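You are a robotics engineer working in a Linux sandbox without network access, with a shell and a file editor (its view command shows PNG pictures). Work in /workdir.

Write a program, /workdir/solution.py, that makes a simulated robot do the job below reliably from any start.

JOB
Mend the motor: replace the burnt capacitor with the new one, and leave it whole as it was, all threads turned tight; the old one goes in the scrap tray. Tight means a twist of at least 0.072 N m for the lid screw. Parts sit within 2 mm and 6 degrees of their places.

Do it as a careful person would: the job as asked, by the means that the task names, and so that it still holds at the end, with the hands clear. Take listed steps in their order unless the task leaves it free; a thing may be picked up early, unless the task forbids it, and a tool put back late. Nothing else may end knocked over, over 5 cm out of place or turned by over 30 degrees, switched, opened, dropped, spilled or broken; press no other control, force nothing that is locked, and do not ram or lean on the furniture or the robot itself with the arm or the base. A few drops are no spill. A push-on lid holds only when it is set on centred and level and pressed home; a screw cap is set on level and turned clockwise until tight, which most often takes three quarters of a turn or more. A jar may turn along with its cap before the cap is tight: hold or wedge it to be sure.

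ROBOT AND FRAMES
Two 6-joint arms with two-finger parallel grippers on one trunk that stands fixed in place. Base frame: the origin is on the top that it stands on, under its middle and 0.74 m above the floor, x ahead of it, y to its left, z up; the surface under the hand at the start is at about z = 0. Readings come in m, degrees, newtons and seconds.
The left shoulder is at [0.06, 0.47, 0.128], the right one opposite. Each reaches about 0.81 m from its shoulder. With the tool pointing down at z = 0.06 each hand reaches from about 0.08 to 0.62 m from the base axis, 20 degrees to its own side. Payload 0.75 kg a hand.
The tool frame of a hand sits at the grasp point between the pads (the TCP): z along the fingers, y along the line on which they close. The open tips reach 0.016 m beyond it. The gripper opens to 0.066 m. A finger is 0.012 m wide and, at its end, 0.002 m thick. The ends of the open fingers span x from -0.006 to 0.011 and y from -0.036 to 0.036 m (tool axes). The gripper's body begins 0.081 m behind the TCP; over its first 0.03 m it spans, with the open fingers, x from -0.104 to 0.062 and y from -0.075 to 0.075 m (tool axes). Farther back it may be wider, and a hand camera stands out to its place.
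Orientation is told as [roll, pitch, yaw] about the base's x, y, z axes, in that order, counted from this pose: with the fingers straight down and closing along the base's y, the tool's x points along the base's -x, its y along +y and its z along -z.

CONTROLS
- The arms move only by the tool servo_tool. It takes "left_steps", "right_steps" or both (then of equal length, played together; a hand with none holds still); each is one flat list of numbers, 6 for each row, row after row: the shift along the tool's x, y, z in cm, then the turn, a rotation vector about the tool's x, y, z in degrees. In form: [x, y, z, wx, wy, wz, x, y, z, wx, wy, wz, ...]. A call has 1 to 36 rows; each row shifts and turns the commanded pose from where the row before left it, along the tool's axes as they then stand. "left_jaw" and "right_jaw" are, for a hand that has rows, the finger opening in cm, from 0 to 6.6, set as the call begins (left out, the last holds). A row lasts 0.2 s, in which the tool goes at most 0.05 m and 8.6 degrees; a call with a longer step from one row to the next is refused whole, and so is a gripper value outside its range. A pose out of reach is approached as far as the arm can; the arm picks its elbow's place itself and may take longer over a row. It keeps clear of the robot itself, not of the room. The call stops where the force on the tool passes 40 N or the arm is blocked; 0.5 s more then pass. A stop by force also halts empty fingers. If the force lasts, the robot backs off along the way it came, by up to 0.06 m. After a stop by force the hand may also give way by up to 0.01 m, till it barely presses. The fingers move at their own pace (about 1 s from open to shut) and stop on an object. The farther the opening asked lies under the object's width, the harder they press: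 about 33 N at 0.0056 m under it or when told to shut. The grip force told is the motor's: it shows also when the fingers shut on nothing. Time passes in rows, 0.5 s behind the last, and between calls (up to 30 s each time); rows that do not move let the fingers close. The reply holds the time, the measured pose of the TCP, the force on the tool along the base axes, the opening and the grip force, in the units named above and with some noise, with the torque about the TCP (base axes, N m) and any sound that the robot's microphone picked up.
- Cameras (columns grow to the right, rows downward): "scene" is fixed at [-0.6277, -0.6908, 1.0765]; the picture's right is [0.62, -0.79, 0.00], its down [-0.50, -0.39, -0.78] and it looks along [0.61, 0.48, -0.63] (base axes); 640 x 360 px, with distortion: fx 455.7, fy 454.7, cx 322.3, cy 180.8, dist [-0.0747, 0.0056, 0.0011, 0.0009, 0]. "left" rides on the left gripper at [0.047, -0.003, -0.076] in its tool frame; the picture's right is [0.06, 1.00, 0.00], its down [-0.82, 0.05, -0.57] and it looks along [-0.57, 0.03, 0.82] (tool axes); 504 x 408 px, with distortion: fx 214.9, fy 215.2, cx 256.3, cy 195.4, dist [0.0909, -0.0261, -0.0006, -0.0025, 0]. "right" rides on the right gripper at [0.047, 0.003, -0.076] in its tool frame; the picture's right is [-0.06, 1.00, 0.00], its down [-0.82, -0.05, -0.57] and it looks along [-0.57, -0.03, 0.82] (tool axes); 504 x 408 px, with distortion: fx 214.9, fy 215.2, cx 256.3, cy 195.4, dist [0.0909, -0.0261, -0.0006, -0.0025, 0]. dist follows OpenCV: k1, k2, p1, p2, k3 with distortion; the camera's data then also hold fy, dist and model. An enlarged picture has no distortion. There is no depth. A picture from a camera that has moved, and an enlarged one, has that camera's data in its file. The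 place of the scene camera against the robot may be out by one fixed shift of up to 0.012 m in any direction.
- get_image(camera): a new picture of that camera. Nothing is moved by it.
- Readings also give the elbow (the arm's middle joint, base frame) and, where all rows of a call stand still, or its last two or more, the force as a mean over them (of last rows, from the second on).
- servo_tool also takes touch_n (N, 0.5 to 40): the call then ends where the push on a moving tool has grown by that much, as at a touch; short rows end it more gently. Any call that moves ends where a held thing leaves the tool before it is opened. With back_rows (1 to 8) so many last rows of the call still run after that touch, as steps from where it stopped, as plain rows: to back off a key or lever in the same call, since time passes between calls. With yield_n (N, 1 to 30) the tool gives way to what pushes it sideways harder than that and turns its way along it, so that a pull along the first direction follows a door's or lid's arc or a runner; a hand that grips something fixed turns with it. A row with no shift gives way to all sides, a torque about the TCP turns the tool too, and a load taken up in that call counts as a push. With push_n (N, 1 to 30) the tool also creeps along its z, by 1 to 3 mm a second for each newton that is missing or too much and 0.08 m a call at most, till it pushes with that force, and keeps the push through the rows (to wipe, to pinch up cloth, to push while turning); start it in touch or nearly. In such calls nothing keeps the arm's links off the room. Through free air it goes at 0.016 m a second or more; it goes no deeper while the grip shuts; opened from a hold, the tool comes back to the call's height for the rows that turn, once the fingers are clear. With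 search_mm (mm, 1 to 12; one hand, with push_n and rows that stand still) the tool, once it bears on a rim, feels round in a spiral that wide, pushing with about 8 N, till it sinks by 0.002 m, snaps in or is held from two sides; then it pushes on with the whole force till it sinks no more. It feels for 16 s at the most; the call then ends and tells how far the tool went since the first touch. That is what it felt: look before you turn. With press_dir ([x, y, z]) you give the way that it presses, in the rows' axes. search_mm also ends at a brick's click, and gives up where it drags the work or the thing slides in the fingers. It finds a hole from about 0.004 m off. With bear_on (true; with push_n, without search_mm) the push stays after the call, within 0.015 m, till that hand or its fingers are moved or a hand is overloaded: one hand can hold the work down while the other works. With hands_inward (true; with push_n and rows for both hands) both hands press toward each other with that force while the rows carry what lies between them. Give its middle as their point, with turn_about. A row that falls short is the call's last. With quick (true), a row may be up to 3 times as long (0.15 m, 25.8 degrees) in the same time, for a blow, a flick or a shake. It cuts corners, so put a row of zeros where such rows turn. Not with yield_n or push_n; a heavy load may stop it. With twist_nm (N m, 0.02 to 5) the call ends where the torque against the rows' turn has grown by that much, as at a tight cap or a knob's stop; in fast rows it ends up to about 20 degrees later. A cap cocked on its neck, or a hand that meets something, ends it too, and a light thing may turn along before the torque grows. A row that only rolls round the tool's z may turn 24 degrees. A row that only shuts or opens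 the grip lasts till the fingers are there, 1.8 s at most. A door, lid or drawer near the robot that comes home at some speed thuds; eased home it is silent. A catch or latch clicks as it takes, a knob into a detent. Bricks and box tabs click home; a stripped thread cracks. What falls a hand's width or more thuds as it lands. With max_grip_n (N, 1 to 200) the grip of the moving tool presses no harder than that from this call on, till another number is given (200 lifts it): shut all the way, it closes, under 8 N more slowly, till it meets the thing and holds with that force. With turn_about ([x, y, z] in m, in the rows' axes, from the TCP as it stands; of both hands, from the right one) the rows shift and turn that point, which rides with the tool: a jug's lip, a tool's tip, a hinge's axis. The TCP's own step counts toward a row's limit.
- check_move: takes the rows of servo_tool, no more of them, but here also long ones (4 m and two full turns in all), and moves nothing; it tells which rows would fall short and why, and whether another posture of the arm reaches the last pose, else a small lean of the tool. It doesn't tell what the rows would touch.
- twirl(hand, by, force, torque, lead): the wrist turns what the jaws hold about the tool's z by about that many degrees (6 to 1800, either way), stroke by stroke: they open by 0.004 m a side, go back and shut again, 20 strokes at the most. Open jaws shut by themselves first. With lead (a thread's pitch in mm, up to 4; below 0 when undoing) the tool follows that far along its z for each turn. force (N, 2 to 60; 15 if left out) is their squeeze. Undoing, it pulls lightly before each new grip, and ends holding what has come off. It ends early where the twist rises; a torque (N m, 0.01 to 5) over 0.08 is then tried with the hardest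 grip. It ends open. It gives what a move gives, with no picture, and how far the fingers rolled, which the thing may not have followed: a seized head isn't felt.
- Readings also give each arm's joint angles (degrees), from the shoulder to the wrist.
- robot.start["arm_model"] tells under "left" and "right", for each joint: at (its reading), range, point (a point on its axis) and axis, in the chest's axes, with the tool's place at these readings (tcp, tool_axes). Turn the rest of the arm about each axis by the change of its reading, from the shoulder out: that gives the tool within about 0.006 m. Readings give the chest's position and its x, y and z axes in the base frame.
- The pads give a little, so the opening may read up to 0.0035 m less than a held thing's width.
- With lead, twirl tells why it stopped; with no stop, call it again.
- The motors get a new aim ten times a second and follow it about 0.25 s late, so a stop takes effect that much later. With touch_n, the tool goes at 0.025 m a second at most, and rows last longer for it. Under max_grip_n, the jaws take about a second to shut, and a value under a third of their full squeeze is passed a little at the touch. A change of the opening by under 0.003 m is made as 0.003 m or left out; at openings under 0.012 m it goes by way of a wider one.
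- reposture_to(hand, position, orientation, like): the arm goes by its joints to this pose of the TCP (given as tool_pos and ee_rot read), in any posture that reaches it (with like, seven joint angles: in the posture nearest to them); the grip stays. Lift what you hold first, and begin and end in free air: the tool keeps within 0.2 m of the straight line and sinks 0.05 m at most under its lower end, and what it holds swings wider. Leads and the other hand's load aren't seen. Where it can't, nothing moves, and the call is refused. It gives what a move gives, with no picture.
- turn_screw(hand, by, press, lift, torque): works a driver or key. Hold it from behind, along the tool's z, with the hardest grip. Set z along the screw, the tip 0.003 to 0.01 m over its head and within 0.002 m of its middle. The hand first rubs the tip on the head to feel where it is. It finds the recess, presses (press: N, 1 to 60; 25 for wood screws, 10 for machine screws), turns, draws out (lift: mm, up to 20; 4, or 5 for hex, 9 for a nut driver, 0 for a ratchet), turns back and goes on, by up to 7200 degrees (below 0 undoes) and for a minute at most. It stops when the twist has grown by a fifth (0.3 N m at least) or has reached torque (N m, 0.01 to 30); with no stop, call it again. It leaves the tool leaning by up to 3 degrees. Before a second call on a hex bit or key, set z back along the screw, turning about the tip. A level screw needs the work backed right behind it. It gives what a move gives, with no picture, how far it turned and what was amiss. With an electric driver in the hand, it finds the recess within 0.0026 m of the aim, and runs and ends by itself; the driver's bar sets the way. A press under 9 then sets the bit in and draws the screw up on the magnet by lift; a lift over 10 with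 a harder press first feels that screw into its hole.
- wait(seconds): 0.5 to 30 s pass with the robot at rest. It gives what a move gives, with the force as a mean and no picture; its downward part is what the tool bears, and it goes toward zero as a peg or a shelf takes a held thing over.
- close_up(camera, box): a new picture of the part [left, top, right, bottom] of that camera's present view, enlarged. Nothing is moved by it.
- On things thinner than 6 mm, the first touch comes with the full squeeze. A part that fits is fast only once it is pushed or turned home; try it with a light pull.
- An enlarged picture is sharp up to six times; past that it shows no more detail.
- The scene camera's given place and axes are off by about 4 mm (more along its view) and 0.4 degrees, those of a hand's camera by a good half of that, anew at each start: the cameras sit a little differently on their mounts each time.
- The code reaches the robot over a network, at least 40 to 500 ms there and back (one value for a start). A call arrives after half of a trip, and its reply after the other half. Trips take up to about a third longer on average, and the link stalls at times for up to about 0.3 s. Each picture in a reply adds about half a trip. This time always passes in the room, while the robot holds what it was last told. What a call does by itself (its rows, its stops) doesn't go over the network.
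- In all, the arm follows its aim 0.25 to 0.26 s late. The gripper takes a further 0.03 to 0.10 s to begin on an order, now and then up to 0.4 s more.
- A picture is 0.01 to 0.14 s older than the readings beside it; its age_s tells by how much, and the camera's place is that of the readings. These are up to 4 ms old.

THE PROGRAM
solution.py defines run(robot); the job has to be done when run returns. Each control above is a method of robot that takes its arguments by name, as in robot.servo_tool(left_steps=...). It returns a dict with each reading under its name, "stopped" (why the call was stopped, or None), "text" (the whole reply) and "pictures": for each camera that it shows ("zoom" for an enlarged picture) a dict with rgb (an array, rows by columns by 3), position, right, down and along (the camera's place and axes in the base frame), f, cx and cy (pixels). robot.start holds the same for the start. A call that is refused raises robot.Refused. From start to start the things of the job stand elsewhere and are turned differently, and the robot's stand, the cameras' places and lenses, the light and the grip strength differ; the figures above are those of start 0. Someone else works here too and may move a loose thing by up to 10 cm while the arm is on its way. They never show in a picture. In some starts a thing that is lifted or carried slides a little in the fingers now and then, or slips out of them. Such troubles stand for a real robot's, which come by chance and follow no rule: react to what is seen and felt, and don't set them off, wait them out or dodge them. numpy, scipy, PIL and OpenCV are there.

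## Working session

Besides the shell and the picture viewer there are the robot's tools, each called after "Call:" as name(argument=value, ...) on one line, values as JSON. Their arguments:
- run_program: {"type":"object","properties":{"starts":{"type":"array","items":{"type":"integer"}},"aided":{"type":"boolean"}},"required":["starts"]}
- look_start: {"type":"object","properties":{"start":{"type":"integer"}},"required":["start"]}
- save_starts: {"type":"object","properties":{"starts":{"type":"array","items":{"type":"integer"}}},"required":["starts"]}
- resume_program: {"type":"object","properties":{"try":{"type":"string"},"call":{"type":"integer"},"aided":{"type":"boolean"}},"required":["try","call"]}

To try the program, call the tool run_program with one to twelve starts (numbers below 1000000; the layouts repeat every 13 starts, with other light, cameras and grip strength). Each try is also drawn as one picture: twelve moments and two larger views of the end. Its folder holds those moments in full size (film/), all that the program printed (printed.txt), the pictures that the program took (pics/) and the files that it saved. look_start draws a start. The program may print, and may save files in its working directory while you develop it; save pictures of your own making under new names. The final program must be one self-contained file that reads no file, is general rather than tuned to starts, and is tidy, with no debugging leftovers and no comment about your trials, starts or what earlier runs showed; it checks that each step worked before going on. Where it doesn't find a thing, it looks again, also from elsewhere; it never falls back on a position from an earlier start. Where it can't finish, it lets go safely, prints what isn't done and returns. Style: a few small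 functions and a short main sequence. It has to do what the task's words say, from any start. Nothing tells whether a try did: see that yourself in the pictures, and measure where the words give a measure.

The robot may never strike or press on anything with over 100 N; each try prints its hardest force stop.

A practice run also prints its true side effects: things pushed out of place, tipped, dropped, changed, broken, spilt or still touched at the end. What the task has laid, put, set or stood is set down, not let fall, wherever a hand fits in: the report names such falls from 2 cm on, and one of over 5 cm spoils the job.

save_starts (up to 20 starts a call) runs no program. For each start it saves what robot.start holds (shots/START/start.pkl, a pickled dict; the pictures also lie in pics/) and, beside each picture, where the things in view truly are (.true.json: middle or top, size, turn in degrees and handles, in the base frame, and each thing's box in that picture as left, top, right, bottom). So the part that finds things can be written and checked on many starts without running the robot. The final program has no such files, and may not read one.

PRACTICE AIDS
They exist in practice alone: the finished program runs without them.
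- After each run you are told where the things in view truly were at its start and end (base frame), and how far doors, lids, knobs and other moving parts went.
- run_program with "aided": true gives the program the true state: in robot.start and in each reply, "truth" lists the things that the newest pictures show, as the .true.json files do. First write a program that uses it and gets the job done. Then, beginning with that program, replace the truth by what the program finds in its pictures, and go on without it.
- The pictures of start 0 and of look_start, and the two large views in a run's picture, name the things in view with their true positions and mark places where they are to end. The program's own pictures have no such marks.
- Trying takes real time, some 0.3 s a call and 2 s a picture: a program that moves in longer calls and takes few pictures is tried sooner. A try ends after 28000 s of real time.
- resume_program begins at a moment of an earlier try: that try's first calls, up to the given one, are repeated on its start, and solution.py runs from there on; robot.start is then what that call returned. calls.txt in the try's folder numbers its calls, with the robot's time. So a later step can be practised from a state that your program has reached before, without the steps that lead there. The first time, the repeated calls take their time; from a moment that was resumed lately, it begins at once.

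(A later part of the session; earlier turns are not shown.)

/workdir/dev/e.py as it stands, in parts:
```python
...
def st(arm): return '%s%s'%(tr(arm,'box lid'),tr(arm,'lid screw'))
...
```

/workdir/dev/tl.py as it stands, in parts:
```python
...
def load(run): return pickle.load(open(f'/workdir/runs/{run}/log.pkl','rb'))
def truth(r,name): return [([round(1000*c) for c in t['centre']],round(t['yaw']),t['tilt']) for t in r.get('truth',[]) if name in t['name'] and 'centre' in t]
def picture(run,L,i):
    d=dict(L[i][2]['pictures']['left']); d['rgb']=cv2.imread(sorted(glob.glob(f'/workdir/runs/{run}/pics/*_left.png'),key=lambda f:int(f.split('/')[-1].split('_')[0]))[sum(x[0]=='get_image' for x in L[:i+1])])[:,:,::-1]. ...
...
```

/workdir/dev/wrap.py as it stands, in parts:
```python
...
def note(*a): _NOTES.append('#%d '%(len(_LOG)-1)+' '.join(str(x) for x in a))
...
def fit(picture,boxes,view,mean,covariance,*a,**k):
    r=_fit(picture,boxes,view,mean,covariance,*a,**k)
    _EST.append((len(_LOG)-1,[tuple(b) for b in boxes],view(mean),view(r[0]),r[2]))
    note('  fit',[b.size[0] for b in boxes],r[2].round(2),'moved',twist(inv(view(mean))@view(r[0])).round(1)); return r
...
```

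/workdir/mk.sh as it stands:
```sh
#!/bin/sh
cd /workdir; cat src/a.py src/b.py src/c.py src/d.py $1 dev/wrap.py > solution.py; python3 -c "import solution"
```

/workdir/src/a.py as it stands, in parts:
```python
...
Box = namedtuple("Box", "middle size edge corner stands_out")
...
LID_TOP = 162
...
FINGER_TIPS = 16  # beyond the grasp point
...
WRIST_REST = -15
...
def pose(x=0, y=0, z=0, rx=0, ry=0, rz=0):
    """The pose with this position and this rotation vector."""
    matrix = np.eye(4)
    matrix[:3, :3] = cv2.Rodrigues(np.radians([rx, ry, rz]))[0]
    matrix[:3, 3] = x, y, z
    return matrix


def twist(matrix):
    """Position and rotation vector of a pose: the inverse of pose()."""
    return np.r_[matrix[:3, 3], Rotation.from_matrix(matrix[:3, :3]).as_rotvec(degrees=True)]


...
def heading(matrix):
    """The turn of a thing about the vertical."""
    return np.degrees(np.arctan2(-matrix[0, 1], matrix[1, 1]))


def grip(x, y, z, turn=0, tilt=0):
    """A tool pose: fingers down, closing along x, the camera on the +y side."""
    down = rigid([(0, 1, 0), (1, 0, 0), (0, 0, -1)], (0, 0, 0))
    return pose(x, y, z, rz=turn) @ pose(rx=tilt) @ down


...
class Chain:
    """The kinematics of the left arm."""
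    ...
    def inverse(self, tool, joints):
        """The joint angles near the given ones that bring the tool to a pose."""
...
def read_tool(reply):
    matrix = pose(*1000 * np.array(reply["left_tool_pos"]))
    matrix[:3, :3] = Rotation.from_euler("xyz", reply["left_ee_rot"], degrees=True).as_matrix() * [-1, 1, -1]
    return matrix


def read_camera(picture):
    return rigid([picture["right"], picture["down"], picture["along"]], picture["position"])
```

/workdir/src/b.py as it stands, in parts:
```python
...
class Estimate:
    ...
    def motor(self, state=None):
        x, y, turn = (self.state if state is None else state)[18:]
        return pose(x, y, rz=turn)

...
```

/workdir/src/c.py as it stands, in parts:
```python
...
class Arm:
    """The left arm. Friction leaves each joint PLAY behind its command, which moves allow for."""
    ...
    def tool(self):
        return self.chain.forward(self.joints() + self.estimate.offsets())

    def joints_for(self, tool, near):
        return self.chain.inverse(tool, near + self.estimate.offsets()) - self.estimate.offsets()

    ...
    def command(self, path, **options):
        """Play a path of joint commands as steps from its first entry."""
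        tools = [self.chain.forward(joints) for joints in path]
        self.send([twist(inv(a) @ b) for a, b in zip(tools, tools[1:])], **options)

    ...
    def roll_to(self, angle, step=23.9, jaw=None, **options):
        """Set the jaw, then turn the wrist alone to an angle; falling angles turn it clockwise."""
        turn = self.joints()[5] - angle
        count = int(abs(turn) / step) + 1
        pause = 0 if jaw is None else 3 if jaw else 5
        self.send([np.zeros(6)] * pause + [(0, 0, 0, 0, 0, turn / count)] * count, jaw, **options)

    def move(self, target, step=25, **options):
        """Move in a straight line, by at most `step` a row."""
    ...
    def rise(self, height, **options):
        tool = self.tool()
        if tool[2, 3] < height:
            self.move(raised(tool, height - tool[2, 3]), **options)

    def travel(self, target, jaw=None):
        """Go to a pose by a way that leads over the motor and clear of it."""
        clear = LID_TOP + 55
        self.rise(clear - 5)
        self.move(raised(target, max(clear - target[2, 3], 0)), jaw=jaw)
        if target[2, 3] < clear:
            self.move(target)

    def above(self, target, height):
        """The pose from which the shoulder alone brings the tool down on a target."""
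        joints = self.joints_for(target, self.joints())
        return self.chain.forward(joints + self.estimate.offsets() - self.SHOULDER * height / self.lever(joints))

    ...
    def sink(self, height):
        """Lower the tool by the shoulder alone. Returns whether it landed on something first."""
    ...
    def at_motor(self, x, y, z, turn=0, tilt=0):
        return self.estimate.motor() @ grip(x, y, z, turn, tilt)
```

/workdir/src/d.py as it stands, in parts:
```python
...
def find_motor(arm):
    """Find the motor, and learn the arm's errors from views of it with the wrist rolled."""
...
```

Call:
resume_program(try="042_start307", call=85, aided=true)

```text
start 307: the program ran to its end; ended at 836 s after 586 calls; force stops 0; side effects: none; picture: runs/044_start307/film.png
truly, at the start (base frame, m): terminal box lid middle [0.14, 0.1, 0.142], turned -90.0 degrees; new capacitor middle [0.156, -0.083, 0.034], turned -90.0 degrees; scrap top [0.176, 0.309, 0.004], turned -87.0 degrees; leaflet middle [0.364, 0.444, 0.133], turned -94.0 degrees; scrap tray middle [0.176, 0.309, 0.015], turned -87.0 degrees; returned motor middle [0.14, 0.092, 0.072], turned -90.0 degrees
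truly, at the end (base frame, m): terminal box lid middle [0.14, 0.1, 0.142], turned -90.0 degrees; new capacitor middle [0.156, -0.083, 0.034], turned -90.0 degrees; lid screw middle [0.14, 0.054, 0.149], turned -18.0 degrees; scrap top [0.176, 0.309, 0.004], turned -87.0 degrees; returned motor middle [0.14, 0.092, 0.072], turned -90.0 degrees; stubby screwdriver middle [-0.021, -0.127, 0.017], turned 93.0 degrees; scrap tray middle [0.176, 0.309, 0.015], turned -87.0 degrees
A lid screw bears 0.079 N m.
A lid screw bears 0.074 N m.
```

```bash
cd /workdir && grep RES runs/044*/notes.txt | cut -c1-220; tail -3 runs/044*/notes.txt | cut -c1-200
```

```text
#69 RES -6 0 0 True -2.1 [(0,-1,142,0,0)][(0,46,152,0),(0,-46,152,0)] -> [(0,-1,142,0,0)][(0,46,152,0),(0,-46,152,0)]
#111 RES -6 0 0 True -1.4 [(0,-1,142,0,0)][(0,46,152,0),(0,-46,152,0)] -> [(0,-1,142,0,0)][(0,46,152,0),(0,-46,152,0)]
#146 RES 4.5 0 0 False 3.7 [(-1,0,147,0,0)][(0,46,154,0),(0,-46,153,0)] -> [(0,1,142,0,0)][(0,46,152,0),(0,-46,152,0)]
#179 RES 4.5 0 0 False 4.2 [(0,0,147,0,1)][(0,45,155,1),(0,-45,154,1)] -> [(0,1,142,0,0)][(0,46,152,0),(0,-46,152,0)]
#217 RES 2 0 0 False 0.5 [(0,0,143,0,1)][(0,46,152,0),(0,-46,152,0)] -> [(0,0,142,0,0)][(0,46,152,0),(0,-46,152,0)]
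#252 RES 2 0 0 False 1.8 [(1,0,145,0,0)][(0,46,152,0),(0,-46,152,0)] -> [(0,0,142,0,0)][(0,46,152,0),(0,-46,152,0)]
#291 RES -6 2 0 True 3.0 [(3,-2,146,0,0)][(3,44,153,0),(3,-48,153,0)] -> [(5,-2,145,0,6)][(7,43,154,6),(6,-49,153,10)]
#329 RES -6 0 2 True -1.2 [(0,1,142,0,0)][(0,46,152,0),(0,-46,152,0)] -> [(0,1,142,0,0)][(0,46,152,0),(0,-46,152,0)]
#364 RES -6 0 -2 True 2.6 [(2,-2,146,0,0)][(2,44,153,0),(3,-48,153,0)] -> [(2,-2,146,0,0)][(2,44,153,0),(3,-48,153,0)]
#403 RES -6 0 0 True -1.4 [(0,0,142,0,1)][(0,46,152,0),(0,-46,152,0)] -> [(0,0,142,0,0)][(0,46,152,0),(0,-46,152,0)]
#491 RES [(0, 0, 142, 0, 0)][(0, 46, 149, 0), (0, -46, 152, 0)]
#584 RES [(0, 0, 142, 0, 0)][(0, -46, 149, 0)]
#584 tighten_screw (93)  t836 [  0.3 -45.6 214.4] [ 0.4 -0.2 -2.5] F[-1.0, 3.4, -2.2] w21.8
#584 RES [(0, 0, 142, 0, 0)][(0, -46, 149, 0)]
#584 state [ -0.02  -0.35   0.23   4.62   1.34   2.2    0.    -0.07   0.03   0.03   0.11  -0.04  -1.19  -3.02  -1.68   0.12   0.11   0.05 126.55  94.77  -2.11]
```

```bash
cd /workdir && python3 dev/cap.py 042 036 2>&1 | cut -c1-200
```

```text
036_start210 take err [-0.4 -0.   0.2] in-hand err [-1.1 -0.9 -0.3] 0.93 landed at [0 0 4] ['[0.0001, 0.0007, -0.0011]']
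036_start212 take err [ 0.6 -0.6 -1.4] in-hand err [ 0.1  0.  -0.3] 0.88 landed at [0 1 5] ['[-0.0005, 0.0004, -0.0023]']
036_start213 take err [ 0.5 -0.2 -0. ] in-hand err [ 0.  -0.7 -0.1] 0.9 landed at [0 0 4] ['[-0.0002, 0.0018, -0.0014]']
036_start214 take err [ 0.7 -0.7 -0.7] in-hand err [-0.2  1.3  1.8] 0.67 landed at [ 0 -2  7] ['[-0.0007, 0.0037, -0.0033]']
036_start215 take err [-1.2 -0.4 -0.3] in-hand err [-1.5  2.6  1.6] 0.73 landed at [ 0 -1  7] ['[-0.0002, 0.0025, -0.0038]']
036_start216 take err [-0.2 -0.6 -1.4] in-hand err [-1.  -1.7 -0.9] 0.81 landed at [0 0 5] ['[-0.0002, -0.0001, -0.0052]']
036_start217 take err [-0.8 -0.1 -0.6] in-hand err [-0.9 -0.  -0.2] 0.92 landed at [0 0 6] ['[-0.0004, 0.0013, -0.0032]']
036_start218 take err [ 1.2 -0.5 -0. ] in-hand err [ 1.6 -1.3 -0.3] 0.9 landed at [0 0 5] ['[0.0, 0.0004, -0.0023]']
036_start219 take err [-0.2  0.1 -0.9] in-hand err [0.4 2.8 1.6] 0.67 landed at [-2 -2  7] ['[0.0014, 0.0036, -0.0072]']
036_start220 take err [-0.2 -1.5 -0.3] in-hand err [ 0.2 -0.1 -2. ] 0.79 landed at [0 0 6] ['[-0.0003, 0.0001, -0.0035]']
036_start221 take err [-0.1 -0.8 -0.7] in-hand err [-0.5 -1.8 -0.6] 0.85 landed at [0 0 4] ['[-0.0004, 0.0002, -0.0016]']
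042_start300 take err [ 1.  -0.4 -0.2] in-hand err [ 0.2 -0.7 -0.1] 0.86 landed at [0 0 4] ['[-0.0004, 0.0005, -0.0016]']
042_start301 take err [-0.4 -0.4 -0.7] in-hand err [-0.4 -0.9  1. ] 0.64 landed at [0 0 6] ['[-0.0003, 0.0011, -0.0038]']
042_start302 take err [-1.   0.2  2.5] in-hand err [-1.1  1.7  2.8] 0.86 landed at [0 0 7] ['[-0.0003, 0.0029, -0.0041]']
042_start303 take err [ 0.5  0.  -0.4] in-hand err [-0.1 -0.  -0.1] 0.95 landed at [0 0 5] ['[-0.0007, -0.001, -0.0037]']
042_start304 take err [-0.5 -0.3 -1.9] in-hand err [-0.7  2.8 -0.1] 0.76 landed at [-1 -2  7] ['[-0.009, 0.0038, -0.0073]']
042_start305 take err [ 0.9 -0.2 -0.7] in-hand err [ 1.2 -0.2  0.7] 0.81 landed at [0 0 7] ['[-0.0001, 0.0008, -0.0038]']
042_start306 take err [-2.5 -0.3  4.4] in-hand err [-2.1  1.9  3.4] 0.86 landed at [ 2 -2  7] ['[-0.002, 0.0028, -0.0051]']
042_start307 take err [-0.5  0.1 -0.4] in-hand err [-0.9  0.3 -0.2] 0.85 landed at [0 0 3] ['[-0.0005, 0.001, -0.0018]']
042_start308 take err [-0.4  0.  -0.6] in-hand err [-0.9  3.7  1.5] 0.72 landed at [ 2 -4  7] ['[-0.0018, 0.005, -0.007]']
042_start309 take err [-0.   0.1 -0. ] in-hand err [ 0.6 -0.   1. ] 0.76 landed at [ 0 -1  7] ['[0.0006, 0.0013, -0.0039]']
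042_start310 take err [-0.1 -0.9 -0.5] in-hand err [-0.8  0.7  1.6] 0.75 landed at [ 1 -1  7] ['[-0.0038, 0.0025, -0.0004]']
042_start311 take err [-1.5 -0.5 -2.2] in-hand err [-0.7  2.7  0.5] 0.82 landed at [-1 -3  7] ['[0.0007, 0.0037, -0.004]']
[-0.2  -0.34 -0.3  -0.36  0.53  0.54  0.04 -0.74  5.83] [0.84 0.39 1.33 0.83 1.57 1.22 0.81 1.19 1.31]
```

```bash
cd /workdir && cat > dev/hand.py <<'EOF'
exec(open('/workdir/dev/tl.py').read())
import re
def vec(s): return np.array(s.split(),float)
def cases(runs):
  for d in sorted(sum([glob.glob('runs/%s_*'%a) for a in runs],[])):
    N=open(d+'/notes.txt').read().split('\n'); L,E=load(d[5:]); st=L[0][2]
    state=vec(re.findall(r'\[(.*?)\]',[l for l in N if ' state ' in l][0])[0])
    mount=inv(read_tool(st))@read_camera(st['pictures']['left'])@pose(*state[12:18]); y0=truth(st,'box lid')[0][0][1]
    for k in [i for i,l in enumerate(N) if 'held_pose' in l]:
        i=int(re.match(r'#(\d+)',N[k])[1]); e=[e for e in E if e[0]==i][-1]; box=Box(*e[1][0])
        ls=[l for l in N[k:] if ' settle ' in l or ' jaw ' in l]
        if ' jaw ' in ls[0]: continue
        l=ls[0]; j=int(re.match(r'#(\d+)',l)[1]); p,r=map(vec,re.findall(r'\[(.*?)\]',l)[:2]); T=pose(*p,*r)@grip(0,0,0)
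        cap=box.size[0]==20; t=np.array(truth(L[j][2],'new cap' if cap else 'box lid')[0][0])-[140,y0,0]
        yield d[5:],cap,box._replace(),picture(d[5:],L,i),mount,mount@e[2],T,t
if __name__=='__main__':
  R={True:[],False:[]}
  for run,cap,box,p,mount,held,T,t in cases(sys.argv[1:]):
    o=[]; rr=[]
    err=lambda h:(T@h@[0,0,-16 if cap else -20,1])[:3]-t
    rr+=list(err(held))
    for sp in ((1,1,1,1,1,1),(3,1.2,4,1,7,1)):
        x,_,sh=fit(p,[box],lambda x:inv(mount)@pose(*x)@held,np.zeros(6),np.diag(np.square(sp,dtype=float)),6)
        o.append('%s %.2f x%s'%(err(pose(*x)@held).round(1),sh[0],x[[0,2,4]].round(1))); rr+=list(err(pose(*x)@held))
    R[cap].append(rr)
    print(run[-3:],'cap' if cap else 'lid',err(held).round(1),'|',' | '.join(o))
  for c in R: print(c,np.mean(R[c],0),np.std(R[c],0))
EOF
python3 dev/hand.py 036 042 | sort -k2,2 -s | cut -c1-190
```

```text
True [-0.19 -0.34 -0.21 -0.61 -0.37  0.02 -0.61 -0.33  0.05] [0.82 0.45 1.34 0.81 0.73 0.81 0.82 0.82 0.71]
False [-0.32 -0.24 -0.82 -0.28 -0.6  -0.77 -0.28 -0.6  -0.76] [0.82 0.5  0.58 0.71 0.75 0.48 0.71 0.75 0.48]
210 cap [-0.4 -0.1  0.3] | [-1.6 -0.6  0.2] 0.79 x[-0.4  0.1 -0.1] | [-1.6 -0.7  0.1] 0.81 x[-0.4  0.2 -0.7]
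212 cap [ 0.5 -0.6 -1.3] | [-0.5  0.3 -0.1] 0.92 x[ 0.6 -1.4  0. ] | [-0.5  0.6  0.4] 0.87 x[ 0.8 -1.9  0.1]
213 cap [ 0.6 -0.3  0.1] | [-0.5 -0.5  0.4] 0.81 x[-0.2 -0.2 -0.2] | [-0.5 -0.5  0.2] 0.86 x[ 0.1 -0.2 -1.6]
214 cap [ 0.7 -0.7 -0.5] | [ 0.  -1.2  0.3] 0.95 x[-0.7 -0.6 -0.1] | [ 0.  -1.2  0.4] 0.95 x[-0.7 -0.7 -0.2]
215 cap [-1.2 -0.4 -0.3] | [-1.5  0.3  0.1] 0.93 x[ 0.6 -0.6 -0.1] | [-1.6  0.4  0.2] 0.92 x[ 0.8 -0.7 -0.7]
216 cap [-0.2 -0.8 -1.5] | [-1.6 -1.  -0.5] 0.84 x[-0.4 -0.9 -0.1] | [-1.6 -0.9 -0.3] 0.84 x[-0.4 -1.2  0.2]
217 cap [-0.8 -0.2 -0.6] | [-1.3  0.3 -0.1] 0.87 x[ 0.3 -0.6  0. ] | [-1.3  0.5  0.3] 0.82 x[ 0.4 -1.1  0.2]
218 cap [ 1.2 -0.6 -0.1] | [ 1.1 -0.9  0.1] 0.81 x[-0.3 -0.2 -0.2] | [ 1.1 -1.  -0.1] 0.90 x[ 0.2 -0.1 -2.7]
219 cap [-0.1  0.1 -0.8] | [ 0.5 -0.3 -0.4] 0.89 x[-0.5 -0.3 -0.1] | [ 0.5 -0.3 -0.3] 0.88 x[-0.5 -0.4 -0.1]
220 cap [-0.2 -1.5 -0.3] | [-0.6  0.4 -1.4] 0.83 x[2.  0.7 0.3] | [-0.6  0.5 -1.4] 0.88 x[ 2.3  0.6 -0.4]
221 cap [-0.1 -0.8 -0.7] | [-1.  -1.1  0.1] 0.90 x[-0.5 -0.7 -0.1] | [-1.  -1.1  0.2] 0.90 x[-0.5 -0.9  0.1]
300 cap [ 1.  -0.4 -0.1] | [-0.4 -0.4  0.3] 0.82 x[-0.  -0.4  0.1] | [-0.4 -0.3  0.5] 0.82 x[-0.1 -0.5  0.6]
301 cap [-0.4 -0.5 -0.8] | [-0.4 -1.6 -0.1] 0.90 x[-1.2 -0.4 -0.1] | [-0.4 -1.6 -0.1] 0.89 x[-1.3 -0.4  0.5]
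302 cap [-0.9  0.2  2.5] | [-1.  -0.2  1.5] 0.78 x[-0.1  1.1 -0.1] | [-0.9 -0.4  1.2] 0.81 x[-0.   1.3 -1.1]
303 cap [ 0.6 -0.  -0.4] | [-0.6  0.2  0.2] 0.79 x[ 0.1 -0.7  0.1] | [-0.6  0.3  0.4] 0.79 x[ 0.2 -0.8 -0. ]
304 cap [-0.4 -0.3 -1.9] | [-0.7  0.6 -1.6] 0.93 x[ 0.8 -0.5  0.1] | [-0.7  0.7 -1.4] 0.93 x[ 0.9 -0.7 -0.3]
305 cap [ 0.9 -0.3 -0.7] | [ 1.2 -0.5  0.2] 0.90 x[-0.4 -0.8 -0.2] | [ 1.2 -0.5  0.2] 0.91 x[-0.1 -0.9 -1.6]
306 cap [-2.5 -0.3  4.4] | [-2.1  0.2  2.4] 0.77 x[0.9 1.9 0. ] | [-2.1 -0.   2. ] 0.81 x[ 0.9  2.3 -0.4]
307 cap [-0.5  0.2 -0.2] | [-1.5  0.7  0.4] 0.89 x[ 0.4 -0.7 -0.2] | [-1.5  0.8  0.4] 0.89 x[ 0.8 -0.8 -1.7]
308 cap [-0.4 -0.  -0.7] | [-0.6  0.9 -0.4] 0.89 x[ 0.8 -0.5  0.1] | [-0.6  1.1 -0.3] 0.88 x[ 1.  -0.7 -0.2]
309 cap [-0. -0. -0.] | [ 0.5 -1.1  0.4] 0.90 x[-1.1 -0.2 -0.1] | [ 0.5 -1.1  0.3] 0.89 x[-1.1 -0.1 -0.3]
310 cap [-0.  -1.  -0.5] | [-0.8 -1.7 -0.1] 0.91 x[-0.7 -0.2 -0.2] | [-0.8 -1.8 -0.1] 0.92 x[-0.7 -0.2 -0.7]
310 cap [-0.5  0.8  1.1] | [-0.5 -1.3 -0. ] 0.91 x[-1.7  1.7 -0.1] | [-0.5 -1.6 -0.4] 0.92 x[-2.   2.1  0.3]
311 cap [-1.4 -0.5 -2.3] | [-0.8 -0.2 -1.4] 0.88 x[ 0.1 -0.9  0. ] | [-0.8  0.  -1. ] 0.88 x[ 0.1 -1.2  0.6]
210 lid [-0.9 -1.  -1.1] | [-0.9 -1.4 -1. ] 0.87 x[-0.4 -0.1 -0. ] | [-0.9 -1.4 -1. ] 0.87 x[-0.4 -0.1 -0. ]
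213 lid [ 2.1 -0.5 -0.2] | [ 0.  -0.7 -0.5] 0.86 x[-0.2  0.2  0. ] | [ 0.  -0.7 -0.5] 0.86 x[-0.2  0.2  0. ]
214 lid [-0.9 -0.5 -0.6] | [ 0.1 -1.3 -0.4] 0.86 x[-0.9 -0.2  0. ] | [ 0.1 -1.3 -0.4] 0.86 x[-0.9 -0.2  0.1]
215 lid [-0.9 -0.3 -0.1] | [-1.3  0.3 -0. ] 0.85 x[ 0.6 -0.1  0.1] | [-1.3  0.3 -0. ] 0.85 x[ 0.6 -0.1  0.1]
216 lid [-0.6 -0.2  0.8] | [-1.  -1.4 -1.2] 0.85 x[-1.7  0.7  4.3] | [-1.  -1.4 -1.2] 0.85 x[-1.8  0.7  4.4]
217 lid [ 0.4  0.4 -0.5] | [-1.1  0.4 -0.4] 0.88 x[ 0.  -0.1  0. ] | [-1.1  0.4 -0.4] 0.88 x[ 0.  -0.1  0.1]
218 lid [ 0.1 -0.1 -0.3] | [ 1.  -0.7 -0.4] 0.86 x[-0.6  0.1  0. ] | [ 1.  -0.7 -0.4] 0.85 x[-0.6  0.1  0. ]
219 lid [ 0.1 -0.6 -1.2] | [ 0.8 -0.5 -1.4] 0.85 x[0.  0.2 0.1] | [ 0.8 -0.5 -1.4] 0.85 x[0.  0.2 0.1]
221 lid [-1.5 -0.3 -0.7] | [-0.3 -1.4 -0.5] 0.86 x[-1.1 -0.2 -0. ] | [-0.3 -1.4 -0.5] 0.86 x[-1.1 -0.2 -0. ]
300 lid [ 0.  -1.1 -1.1] | [ 0.3 -0.8 -0.8] 0.83 x[ 0.3 -0.3  0.1] | [ 0.3 -0.8 -0.8] 0.83 x[ 0.3 -0.3  0.1]
301 lid [ 0.5 -0.9 -1.7] | [-0.  -2.  -1.2] 0.85 x[-1.  -0.4 -0.2] | [-0.  -2.  -1.2] 0.85 x[-1.  -0.4 -0.2]
301 lid [-0.4 -0.1 -1.7] | [ 0.1 -1.1 -1.3] 0.88 x[-0.9 -0.3 -0.5] | [ 0.1 -1.1 -1.3] 0.88 x[-0.9 -0.3 -0.5]
302 lid [-0.5 -0.7 -0.5] | [-0.5 -1.3  0.2] 0.83 x[-0.6 -0.6  0.1] | [-0.5 -1.3  0.2] 0.83 x[-0.6 -0.7  0.1]
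303 lid [ 0.7  0.4 -0.4] | [-0.5  0.8  0.1] 0.83 x[ 0.4 -0.6  0. ] | [-0.5  0.8  0.1] 0.83 x[ 0.4 -0.6  0. ]
305 lid [ 0.4  0.3 -1.6] | [ 1.  -0.4 -1.2] 0.80 x[-0.7 -0.4  0.1] | [ 1.  -0.4 -1.2] 0.80 x[-0.7 -0.4  0.1]
306 lid [-0.5  0.5 -1.2] | [-1.4  0.2 -1.6] 0.84 x[-0.3  0.3  0.1] | [-1.4  0.2 -1.6] 0.84 x[-0.3  0.3  0.1]
307 lid [-1.5  0.1 -1. ] | [-1.4  0.2 -0.7] 0.85 x[ 0.2 -0.3 -0. ] | [-1.4  0.2 -0.7] 0.84 x[ 0.2 -0.3 -0. ]
307 lid [-1.1 -0.6 -1. ] | [-0.3 -0.3 -1. ] 0.83 x[ 0.3 -0.   0.1] | [-0.3 -0.3 -1. ] 0.83 x[ 0.3 -0.   0.1]
308 lid [-0.1  0.1 -1. ] | [-0.3  0.6 -0.6] 0.82 x[ 0.5 -0.4 -0.1] | [-0.3  0.6 -0.6] 0.82 x[ 0.5 -0.4 -0.1]
309 lid [-0.6  0.7 -0.5] | [ 0.5 -0.5 -0.6] 0.85 x[-1.3  0.2  0.1] | [ 0.5 -0.5 -0.6] 0.85 x[-1.3  0.2  0.1]
310 lid [-0.5 -0.3 -1.2] | [-0.6 -1.3 -1.2] 0.85 x[-1.   0.   0.1] | [-0.6 -1.3 -1.2] 0.85 x[-1.  -0.   0.1]
311 lid [-1.5 -0.7 -1.4] | [-0.5 -0.8 -1.2] 0.83 x[-0.1 -0.3  0.1] | [-0.5 -0.8 -1.2] 0.83 x[-0.1 -0.3  0.1]
```

```bash
cd /workdir && cat > dev/scr.py <<'EOF'
import re,glob,sys,numpy as np
np.set_printoptions(precision=1,suppress=True,linewidth=200)
def vec(s): return np.array(s.split(),float)
R=[]
for d in sorted(sum([glob.glob('runs/%s_*'%a) for a in sys.argv[1:]],[])):
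    N=open(d+'/notes.txt').read().split('\n'); o=[]
    for k,l in enumerate(N):
        if ' reach_screw ' not in l: continue
        P=lambda l: vec(re.findall(r'\[(.*?)\]',l)[0])
        st=[x for x in N[:k] if ' settle ' in x][-1]; y=46*np.sign(P(l)[1]); t=np.array([0,y])
        ss=[]
        for x in N[k+1:]:
            if ' stroke ' in x: ss.append(P(x)[:2]-t)
            elif ' jaw ' in x: break
        w=vec(re.findall(r'\[(.*?)\]',l)[1])[2]
        o.append('%s%s n%s %s>%s>%s'%('A' if y>0 else 'B','u' if w<0 else 't',re.findall(r'\((\d+)\)',st)[0],P(st)[:2]-t,P(l)[:2]-t,np.mean(ss[:3],0) if ss else 'OUT'))
        if ss: R.append(np.r_[y>0,w<0,P(st)[:2]-t,P(l)[:2]-t,np.mean(ss[:3],0)])
    print(d[-3:],' | '.join(o).replace('[ ','[').replace('  ',' '))
R=np.array(R)
for a in (1,0):
  for u in (1,0):
    m=(R[:,0]==a)&(R[:,1]==u); print('AB'[1-a],'tu'[u],R[m,2:].mean(0),R[m,2:].std(0))
EOF
python3 dev/scr.py 042
```

```text
300 Au n2 [-0.1 0.6]>[-0.2 0.1]>[-0.3 -0. ] | Bu n2 [0.1 0.9]>[0.4 -0.1]>[-0.4 -0.3] | At n2 [-0.2 0.9]>[0.4 0. ]>[-0.2 0.5] | Bt n3 [-0.8 0.9]>[-0.4 -0.7]>[-0.1 -0. ]
301 Au n5 [0. -0.2]>[0.8 -1.4]>[-0.3 -2.4] | Bu n2 [-0.6 1.1]>[-0.2 0.5]>[0.2 -0.3] | At n3 [-0.7 2.5]>[-0.1 1.6]>[0.3 0.3] | Bt n11 [0.9 -1.1]>[1.8 -2.9]>[1. -1.9]
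302 Au n2 [-0.1 0.9]>[-0.1 0.7]>[0.1 -0.2] | Bu n3 [-0.2 1.4]>[-0.2 0.2]>[-0.4 -0.2] | At n4 [-0.5 1.4]>[-0.2 0.3]>[-0.6 0.2] | At n2 [-0.6 0.8]>[-0.5 -0.6]>[-0.2 -0.6] | Bt n2 [0.3 0.9]>[-0.  0.8]>[-1.  0.3]
303 Au n4 [-0.  1.3]>[0.2 -0.5]>[-0.2 -1.1] | Bu n11 [0.3 -0.2]>[0.6 -2.1]>OUT | Bu n2 [0.3 0.8]>[1.5 0.2]>[-0.3 0.7] | At n3 [-0.1 1.6]>[-0.2 1.2]>[0.2 0.8] | Bt n2 [-0.2 1. ]>[-0.1 0.5]>[-0.4 1.6]
304 Au n7 [-0.5 0.6]>[-0.5 -0.7]>[0.5 -0.4] | Bu n2 [0. 1.4]>[0.3 0.4]>[0.6 0.6]
305 Au n4 [-0.3 0.9]>[0.8 -1.2]>[0.5 -1.5] | Bu n2 [-0.5 0.9]>[-0.3 -0.4]>[0.6 -0.2] | At n5 [-0.4 0.8]>[-0.6 -0.5]>[0.4 -0.3] | Bt n2 [-0.2 1. ]>[0.1 -0.2]>[0.5 0.1]
306 Au n4 [0.3 0.1]>[0.4 -1.8]>[2.1 -0.4] | Bu n11 [1.4 -1.5]>[1.5 -2.3]>OUT | Bu n2 [0.3 1.2]>[-0.4 0.3]>[-3.2 -0.5] | At n3 [-0.3 1.6]>[0.1 -0.2]>[2.6 -0.3] | Bt n3 [-0.  1.4]>[-1.1 0.3]>[-1.8 0.3]
307 Au n6 [-0.5 2.6]>[0.4 0.5]>[-0.3 -0.2] | Bu n8 [-0.7 1.5]>[-1.8 0.3]>[-0.5 0.7] | At n2 [-0.1 1.1]>[-0.2 0.4]>[-0.7 0.9] | Bt n5 [0.6 1.2]>[0.9 0.3]>[-0.3 0.3] | Bt n8 [-0.6 0.3]>[-0.2 -1.4]>[-2.5 -3.1]
308 Au n7 [-0.7 2.6]>[-0.4 0.3]>[-0.2 -0.7] | Bu n5 [0.2 1.3]>[-0.5 1.7]>[0.4 1.3] | At n2 [-0.5 2.1]>[-0.9 0.6]>[0.2 0.9] | Bt n2 [0.2 1.1]>[1. 0.4]>[0.2 0.8]
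309 Au n3 [-0.4 0.6]>[-0.1 -0.5]>[0.1 -0.2] | Bu n2 [-0.2 1.2]>[0.9 0.7]>[0.2 0.4] | At n5 [-0.2 1.5]>[0.2 0.2]>[0.3 -0.6] | Bt n3 [-0.2 1.4]>[0.2 0.8]>[0.3 -0.2]
310 Au n2 [-0.3 1.3]>[0. 0.2]>[-0.5 -0.2] | Bu n10 [-0.9 1.1]>[-0.9 -0.6]>[-0.6 -1.6] | At n4 [0.5 0.1]>[0.9 -1.4]>[0.5 -0.2] | Bt n2 [0.3 1.1]>[0.6 -0.4]>[-0.4 -0.3]
311 Au n3 [-0.2 1.8]>[0.2 -0.2]>[0.3 -0. ] | Bu n2 [-0.7 1.2]>[-0.7 0.2]>[0.1 -0.1] | At n6 [0.3 0.7]>[1. -1.4]>[0.5 -0.6] | Bt n4 [-0.4 1. ]>[-0.3 0.1]>[-0.2 -0.3]
A u [-0.2  1.1  0.1 -0.4  0.2 -0.6] [0.3 0.8 0.4 0.8 0.7 0.7]
A t [-0.2  1.3 -0.   0.   0.3  0.1] [0.3 0.6 0.5 0.9 0.8 0.6]
B u [-0.2  1.2 -0.2  0.3 -0.3  0. ] [0.4 0.2 0.8 0.6 1.  0.7]
B t [-0.   0.8  0.2 -0.2 -0.4 -0.2] [0.5 0.6 0.7 1.  0.9 1.2]
```

```bash
cd /workdir && grep -n "settle (1[01])" runs/042*/notes.txt | cut -c1-140; python3 - <<'EOF'
exec(open('/workdir/dev/tl.py').read())
import re
for run in ('042_start303','042_start301'):
    N=open('runs/%s/notes.txt'%run).read(); i=int(re.findall(r'#(\d+) settle \(11\)',N)[0]); L,E=load(run); ch=Chain(L[0][2])
    for j in range(i-12,i+5):
        n,k,r=L[j]; q=ch.inverse(read_tool(r),np.array(r['left_joint angles'])[Chain.JOINTS]); s=np.reshape(k['left_steps'],(-1,6)).sum(0)*[10,10,10,1,1,1]
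        print(j,np.array(r['left_tool_pos'])*1000,q,np.array(r['left_joint angles'])[Chain.JOINTS],s.round(1))
EOF
```

```text
runs/042_start301/notes.txt:187:#385 settle (11)  t531 [  0.9 -47.1 187.9] [ -0.6   2.3 163.7] F[-0.3, 1.4, 1.1] w18.2
runs/042_start303/notes.txt:32:#67 settle (11)  t108 [  0.3 -46.2 187.4] [  -0.1   -1.7 -143.6] F[1.1, -4.2, 0.4] w18.6
runs/042_start306/notes.txt:32:#66 settle (11)  t111 [  1.4 -47.5 186.4] [  -0.3   -2.4 -142.2] F[0.1, -2.1, -0.9] w18.2
runs/042_start310/notes.txt:32:#63 settle (10)  t112 [ -0.9 -44.9 186.4] [  -0.5   -1.6 -141.1] F[0.1, 1.7, -0.2] w18.2
runs/042_start311/notes.txt:143:#221 settle (11)  t336 [  0.1  19.2 165.6] [-1.4 -0.5  0.4] F[-0.6, 3.5, -1.3] w55.0
55 [132.    6.7 210.4] [  78.35   22.09   63.09    6.67   94.38 -154.42] [  78.3   22.1   63.     6.7   94.4 -154.5] [  0.    0.    0.    0.    0.  144.3]
56 [133.4   6.  196.4] [  78.16   20.76   67.86    6.74   89.27 -154.98] [  78.1   20.7   67.9    6.8   89.2 -155. ] [ 0.5 -4.9 14.5 -0.7  1.5 -0.5]
57 [134.6   8.  191.3] [  78.09   20.61   69.04    6.46   88.57 -154.85] [  78.1   20.6   69.1    6.5   88.6 -154.9] [-0.9 -2.7  4.8  0.6 -0.4 -0.6]
58 [133.1   9.4 191.3] [  78.15   20.55   69.15    6.66   88.93 -154.34] [  78.1   20.5   69.2    6.6   88.9 -154.4] [ 1.1  3.1 11.1  0.3 -1.8 -0.1]
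59 [133.    8.8 195. ] [  78.09   20.64   68.32    6.84   89.6  -154.51] [  78.1   20.6   68.4    6.8   89.6 -154.5] [ 1.4  0.7 -0.1 -0.1  0.1  0.5]
60 [133.4   6.2 190.9] [  78.18   20.79   68.87    6.69   88.35 -154.87] [  78.1   20.7   68.9    6.7   88.3 -155. ] [ 0.9 -2.   7.3  0.5  0.   0. ]
61 [134.    9.5 190.9] [  78.16   20.64   69.06    6.36   89.02 -154.83] [  78.1   20.7   69.     6.4   89.1 -154.9] [-0.5 -0.1 -4.4  0.1 -0.2 -0.3]
62 [133.1   7.2 192.7] [  78.2    20.87   68.39    6.66   89.14 -154.36] [  78.2   20.8   68.5    6.7   89.1 -154.4] [ 1.9  3.1 -0.4 -0.8  0.4 -0.2]
63 [132.7   6.2 192.6] [  78.2    20.82   68.51    6.84   88.75 -154.3 ] [  78.2   20.8   68.5    6.9   88.8 -154.4] [-4.  -2.6 -9.8 -0.4  0.9  0.3]
64 [133.7   8.9 189.1] [  78.02   20.76   69.24    6.81   88.73 -154.99] [  78.    20.8   69.2    6.9   88.8 -155. ] [-1.8 -3.3  1.   0.8 -0.5  0.3]
65 [133.8   9.2 192.4] [  78.04   20.75   68.63    6.72   89.41 -154.99] [  78.    20.8   68.6    6.7   89.4 -155. ] [ 2.1  3.7 -5.9 -0.3  0.9 -0.1]
66 [134.4   6.8 192.8] [  78.11   20.8    68.46    6.54   88.87 -154.49] [  78.1   20.8   68.5    6.6   88.9 -154.6] [ 0.2  0.2  4.8  0.   0.1 -0.4]
67 [133.9   6.8 192.8] [  78.17   20.78   68.5     6.53   88.85 -154.43] [  78.1   20.7   68.5    6.6   88.8 -154.5] [ 0.3  0.2 -1.4 -0.1  0.   0. ]
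68 [134.    6.7 189.8] [  78.14   21.04   68.67    6.58   88.74 -154.47] [  78.1   21.1   68.6    6.5   88.8 -154.5] [ 2.5 -1.3 19.7  1.  -2.2 -0.3]
69 [134.3   4.9 183. ] [  78.16   21.97   68.52    6.56   88.64 -154.48] [  78.1   21.9   68.6    6.5   88.6 -154.5] [ 0.7 -0.3  5.   0.3 -0.5 -0.1]
70 [134.3   4.9 182.9] [  78.16   21.97   68.54    6.56   88.62 -154.48] [  78.1   21.9   68.6    6.5   88.6 -154.5] [ 0.7 -0.3  5.   0.3 -0.5 -0.1]
71 [134.3   4.8 182.8] [  78.18   22.27   68.08    6.51   89.12 -154.4 ] [  78.2   22.2   68.2    6.5   89.  -154.5] [ 0.7 -0.3  5.   0.3 -0.5 -0.1]
373 [143.6  52.5 206.6] [ 79.65  13.6   76.3   -2.11  90.82 154.46] [ 79.7  13.6  76.3  -2.1  90.8 154.5] [   0.    0.    0.    0.    0. -164.]
374 [141.1  55.6 191.7] [ 79.7   11.5   82.11  -1.67  85.01 154.88] [ 79.7  11.5  82.1  -1.7  85.  154.8] [-4.9  4.2  2.2  1.1  3.6  0. ]
375 [142.6  57.3 187.3] [ 79.59  12.03  82.21  -1.96  85.45 154.68] [ 79.6  12.   82.2  -2.   85.5 154.8] [-1.1 -2.8 17.8 -0.8 -2.9  0.3]
376 [143.3  54.9 187.9] [ 79.52  12.07  82.04  -1.87  84.94 154.22] [ 79.6  12.1  82.   -1.9  85.  154.3] [ 6.2 -1.4 -3.7  0.3  1.5  0.2]
377 [143.   54.3 188. ] [ 79.51  12.14  81.92  -1.74  84.94 154.2 ] [ 79.6  12.1  82.   -1.8  84.9 154.3] [-1.1  2.7  0.7 -0.3 -0.6 -0.1]
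378 [141.8  55.  187.4] [ 79.8   12.1   82.1   -2.06  85.   154.51] [ 79.8  12.1  82.1  -2.1  85.  154.6] [-3.9  1.2  4.5 -0.1 -1.1 -0.1]
379 [141.6  56.3 185.6] [ 79.75  12.36  82.07  -1.95  85.49 154.64] [ 79.8  12.3  82.2  -2.   85.4 154.6] [-0.6 -0.6  0.3 -0.5  0.1 -0.1]
380 [144.3  55.4 185.6] [ 79.28  12.26  82.21  -1.69  84.89 154.17] [ 79.3  12.3  82.2  -1.7  84.9 154.2] [ -0.1  -1.2 -14.8   1.2   2.6   0. ]
381 [144.5  55.2 187.4] [ 79.24  12.22  81.92  -1.65  85.13 154.12] [ 79.3  12.2  81.9  -1.7  85.2 154.2] [ 1.7  1.2 -5.4  0.6  0.1  0.1]
382 [140.5  55.2 188.6] [ 79.95  12.09  81.87  -2.01  85.38 154.84] [ 79.9  12.1  81.9  -2.   85.4 154.9] [-2.1  3.4  3.9 -0.1 -0.8  0.1]
383 [140.8  55.5 187.3] [ 79.86  12.09  82.12  -1.92  85.17 154.75] [ 79.9  12.1  82.1  -2.   85.2 154.8] [ 2.3 -2.8 14.8 -1.  -1.   0.1]
384 [143.4  53.9 189.1] [ 79.47  12.22  81.59  -1.74  85.19 154.35] [ 79.5  12.2  81.6  -1.8  85.2 154.4] [ 2.2 -2.9 -3.6  0.3  0.7  0.1]
385 [143.5  53.3 189. ] [ 79.47  12.19  81.66  -1.75  84.93 154.36] [ 79.5  12.2  81.6  -1.8  85.  154.4] [-1.3  0.7  1.3 -0.1 -0.4  0. ]
386 [143.8  52.6 186.1] [ 79.49  12.66  81.56  -1.83  84.97 154.28] [ 79.5  12.6  81.6  -1.9  85.  154.3] [ 0.6 -0.1  5.  -0.3 -0.6  0. ]
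387 [143.9  51.9 182.8] [ 79.53  13.13  81.52  -1.91  84.94 154.33] [ 79.5  13.1  81.6  -1.9  84.9 154.3] [ 0.6 -0.1  5.  -0.3 -0.6  0. ]
388 [144.3  51.5 179. ] [ 79.44  13.62  81.54  -1.82  84.92 154.24] [ 79.5  13.6  81.6  -1.9  84.9 154.3] [ 0.6 -0.1  5.  -0.3 -0.6  0. ]
389 [144.3  51.5 179. ] [ 79.46  13.68  81.45  -1.86  85.03 154.26] [ 79.5  13.6  81.6  -1.9  84.9 154.3] [ 0.6 -0.1  5.  -0.3 -0.6  0. ]
```

```bash
cd /workdir && cat > dev/e.py <<'EOF'

DEAD=np.array([0.04,0.25,0.08,0.1,0.1,0.4])
def mk(gains,play):
    def settle(self,target,tolerance):
        n=0
        for gain in gains:
            miss=twist(inv(target)@self.tool())
            if norm(miss[:2])<tolerance and abs(miss[2])<3 and norm(miss[3:5])<tolerance+0.3: break
            joints=self.joints(); change=self.joints_for(target,joints)-joints
            due=abs(change)>DEAD; start=joints+self.lead
            self.lead=np.where(due,np.sign(change)*self.PLAY*np.where(self.SHOULDER,1,play),self.lead)
            self.command(np.linspace(start,joints+gain*due*change+self.lead,3)); n+=1
        slack=self.lead*np.where(self.SHOULDER,1,0.3)
        self.command([self.joints()+self.lead,self.joints()+slack]); self.lead=slack
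    return settle
V=[Arm.settle,mk(np.linspace(1,0.5,10),1),mk([0.7]*10,1),mk([0.8]*10,0.7)]
def dev_run(robot):
    arm=Arm(robot); find_motor(arm)
    for y,w in ((46,-155),(-46,-155),(46,155),(-46,155)):
        for v in range(4):
            Arm.settle=V[v]
            arm.travel(arm.at_motor(0,y,LID_TOP+45),jaw=18); arm.roll_to(w)
            turn=heading(inv(arm.estimate.motor())@arm.tool()@inv(grip(0,0,0)))
            target=arm.at_motor(0,y,LID_TOP+FINGER_TIPS,turn)
            arm.move(arm.above(target,12),step=8); n=len(_LOG)
            arm.settle(arm.above(target,8),0.7); n=len(_LOG)-n
            arm.sink(target[2,3]-9); e=(inv(arm.estimate.motor())@arm.tool())[:2,3]-[0,y]
            note('RES',v,n,*e.round(2)); arm.rise(LID_TOP+55,step=10); arm.roll_to(WRIST_REST)
EOF
./mk.sh dev/e.py
```

```text
(no output)
```

Call:
run_program(starts=[301,303,306,310,307], aided=true)

```text
start 301: the program ran to its end; ended at 278 s after 258 calls; force stops 0; side effects: none; picture: runs/045_start301/film.png
truly, at the start (base frame, m): terminal box lid middle [0.14, 0.1, 0.142], turned -90.0 degrees; new capacitor middle [0.156, -0.083, 0.034], turned -90.0 degrees; scrap top [0.09, 0.293, 0.004], turned -81.0 degrees; leaflet middle [0.378, 0.391, 0.133], turned -103.0 degrees; scrap tray middle [0.09, 0.293, 0.015], turned -81.0 degrees; returned motor middle [0.14, 0.092, 0.072], turned -90.0 degrees
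truly, at the end (base frame, m): terminal box lid middle [0.14, 0.1, 0.142], turned -90.0 degrees; new capacitor middle [0.156, -0.083, 0.034], turned -90.0 degrees; lid screw middle [0.14, 0.146, 0.149], turned -90.0 degrees; lid screw middle [0.14, 0.054, 0.149], turned -90.0 degrees; scrap top [0.09, 0.293, 0.004], turned -81.0 degrees; returned motor middle [0.14, 0.092, 0.072], turned -90.0 degrees; scrap tray middle [0.09, 0.293, 0.015], turned -81.0 degrees; leaflet middle [0.378, 0.391, 0.133], turned -103.0 degrees

start 303: the program ran to its end; ended at 308 s after 283 calls; force stops 0; side effects: none; picture: runs/045_start303/film.png
truly, at the start (base frame, m): terminal box lid middle [0.14, 0.05, 0.142], turned -90.0 degrees; new capacitor middle [0.156, -0.133, 0.034], turned -90.0 degrees; scrap top [0.12, 0.258, 0.004], turned -49.0 degrees; leaflet middle [0.429, 0.317, 0.133], turned -76.0 degrees; returned motor middle [0.14, 0.042, 0.072], turned -90.0 degrees; scrap tray middle [0.12, 0.258, 0.015], turned -49.0 degrees
truly, at the end (base frame, m): terminal box lid middle [0.14, 0.05, 0.142], turned -90.0 degrees; new capacitor middle [0.156, -0.133, 0.034], turned -90.0 degrees; lid screw middle [0.14, 0.096, 0.149], turned -90.0 degrees; lid screw middle [0.14, 0.004, 0.149], turned -90.0 degrees; scrap top [0.12, 0.258, 0.004], turned -49.0 degrees; returned motor middle [0.14, 0.042, 0.072], turned -90.0 degrees; stubby screwdriver middle [0.058, -0.123, 0.017], turned 85.0 degrees; scrap tray middle [0.12, 0.258, 0.015], turned -49.0 degrees; leaflet middle [0.429, 0.317, 0.133], turned -76.0 degrees

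start 306: the program ran to its end; ended at 270 s after 235 calls; force stops 0; side effects: none; picture: runs/045_start306/film.png
truly, at the start (base frame, m): terminal box lid middle [0.14, 0.1, 0.142], turned -90.0 degrees; new capacitor middle [0.156, -0.083, 0.034], turned -90.0 degrees; scrap top [0.209, 0.351, 0.004], turned -100.0 degrees; leaflet middle [0.436, 0.286, 0.133], turned -82.0 degrees; scrap tray middle [0.209, 0.351, 0.015], turned -100.0 degrees; returned motor middle [0.14, 0.092, 0.072], turned -90.0 degrees
truly, at the end (base frame, m): terminal box lid middle [0.14, 0.1, 0.142], turned -90.0 degrees; new capacitor middle [0.156, -0.083, 0.034], turned -90.0 degrees; lid screw middle [0.14, 0.146, 0.149], turned -90.0 degrees; lid screw middle [0.14, 0.054, 0.149], turned -90.0 degrees; scrap top [0.209, 0.351, 0.004], turned -100.0 degrees; returned motor middle [0.14, 0.092, 0.072], turned -90.0 degrees; stubby screwdriver middle [0.05, -0.101, 0.017], turned 84.0 degrees; scrap tray middle [0.209, 0.351, 0.015], turned -100.0 degrees; leaflet middle [0.436, 0.286, 0.133], turned -82.0 degrees

start 310: the program ran to its end; ended at 283 s after 227 calls; force stops 0; side effects: none; picture: runs/045_start310/film.png
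truly, at the start (base frame, m): terminal box lid middle [0.14, 0.1, 0.142], turned -90.0 degrees; new capacitor middle [0.156, -0.083, 0.034], turned -90.0 degrees; scrap top [0.252, 0.365, 0.004], turned -83.0 degrees; leaflet middle [0.471, 0.328, 0.133], turned -88.0 degrees; scrap tray middle [0.252, 0.365, 0.015], turned -83.0 degrees; returned motor middle [0.14, 0.092, 0.072], turned -90.0 degrees
truly, at the end (base frame, m): terminal box lid middle [0.14, 0.1, 0.142], turned -90.0 degrees; new capacitor middle [0.156, -0.083, 0.034], turned -90.0 degrees; lid screw middle [0.14, 0.146, 0.149], turned -90.0 degrees; lid screw middle [0.14, 0.054, 0.149], turned -90.0 degrees; scrap top [0.252, 0.365, 0.004], turned -83.0 degrees; returned motor middle [0.14, 0.092, 0.072], turned -90.0 degrees; stubby screwdriver middle [0.043, -0.111, 0.017], turned 110.0 degrees; scrap tray middle [0.252, 0.365, 0.015], turned -83.0 degrees; leaflet middle [0.471, 0.328, 0.133], turned -88.0 degrees

start 307: the program ran to its end; ended at 293 s after 255 calls; force stops 0; side effects: none; picture: runs/045_start307/film.png
truly, at the start (base frame, m): terminal box lid middle [0.14, 0.1, 0.142], turned -90.0 degrees; new capacitor middle [0.156, -0.083, 0.034], turned -90.0 degrees; scrap top [0.176, 0.309, 0.004], turned -87.0 degrees; leaflet middle [0.364, 0.444, 0.133], turned -94.0 degrees; scrap tray middle [0.176, 0.309, 0.015], turned -87.0 degrees; returned motor middle [0.14, 0.092, 0.072], turned -90.0 degrees
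truly, at the end (base frame, m): terminal box lid middle [0.14, 0.1, 0.142], turned -90.0 degrees; new capacitor middle [0.156, -0.083, 0.034], turned -90.0 degrees; lid screw middle [0.14, 0.146, 0.149], turned -90.0 degrees; lid screw middle [0.14, 0.054, 0.149], turned -90.0 degrees; scrap top [0.176, 0.309, 0.004], turned -87.0 degrees; returned motor middle [0.14, 0.092, 0.072], turned -90.0 degrees; stubby screwdriver middle [-0.021, -0.127, 0.017], turned 93.0 degrees; scrap tray middle [0.176, 0.309, 0.015], turned -87.0 degrees
```

```bash
cd /workdir && python3 - <<'EOF'
import glob,numpy as np
np.set_printoptions(precision=2,suppress=True,linewidth=200)
R=np.array([l.split()[2:] for f in sorted(glob.glob('runs/045*/notes.txt')) for l in open(f) if ' RES ' in l],float)
for v in range(4):
    r=R[R[:,0]==v]; print(v,r[:,1].astype(int),'n %.1f'%r[:,1].mean(),r[:,2:].mean(0),r[:,2:].std(0),'max %.1f'%np.linalg.norm(r[:,2:],axis=1).max())
EOF
```

```text
0 [ 2  5  6  6 11  2  2  2  2  2  3  2  5  5  3  4  2  3  2  3] n 3.6 [-0.14 -0.1 ] [0.59 0.84] max 1.9
1 [ 2  2  7  2  7  9  2 10  3  5  3  3  2  7  2  2  4  2  2  2] n 3.9 [0.   0.11] [0.52 0.58] max 1.8
2 [3 3 3 6 2 8 2 4 4 7 2 3 2 4 2 5 2 6 2 6] n 3.8 [ 0.13 -0.38] [0.51 0.64] max 1.6
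3 [ 2  9  4 11  2  4  4  3  5  3  2  2  4  7  2  3  2  4  2  2] n 3.9 [0.   0.04] [0.6  0.94] max 3.2
```

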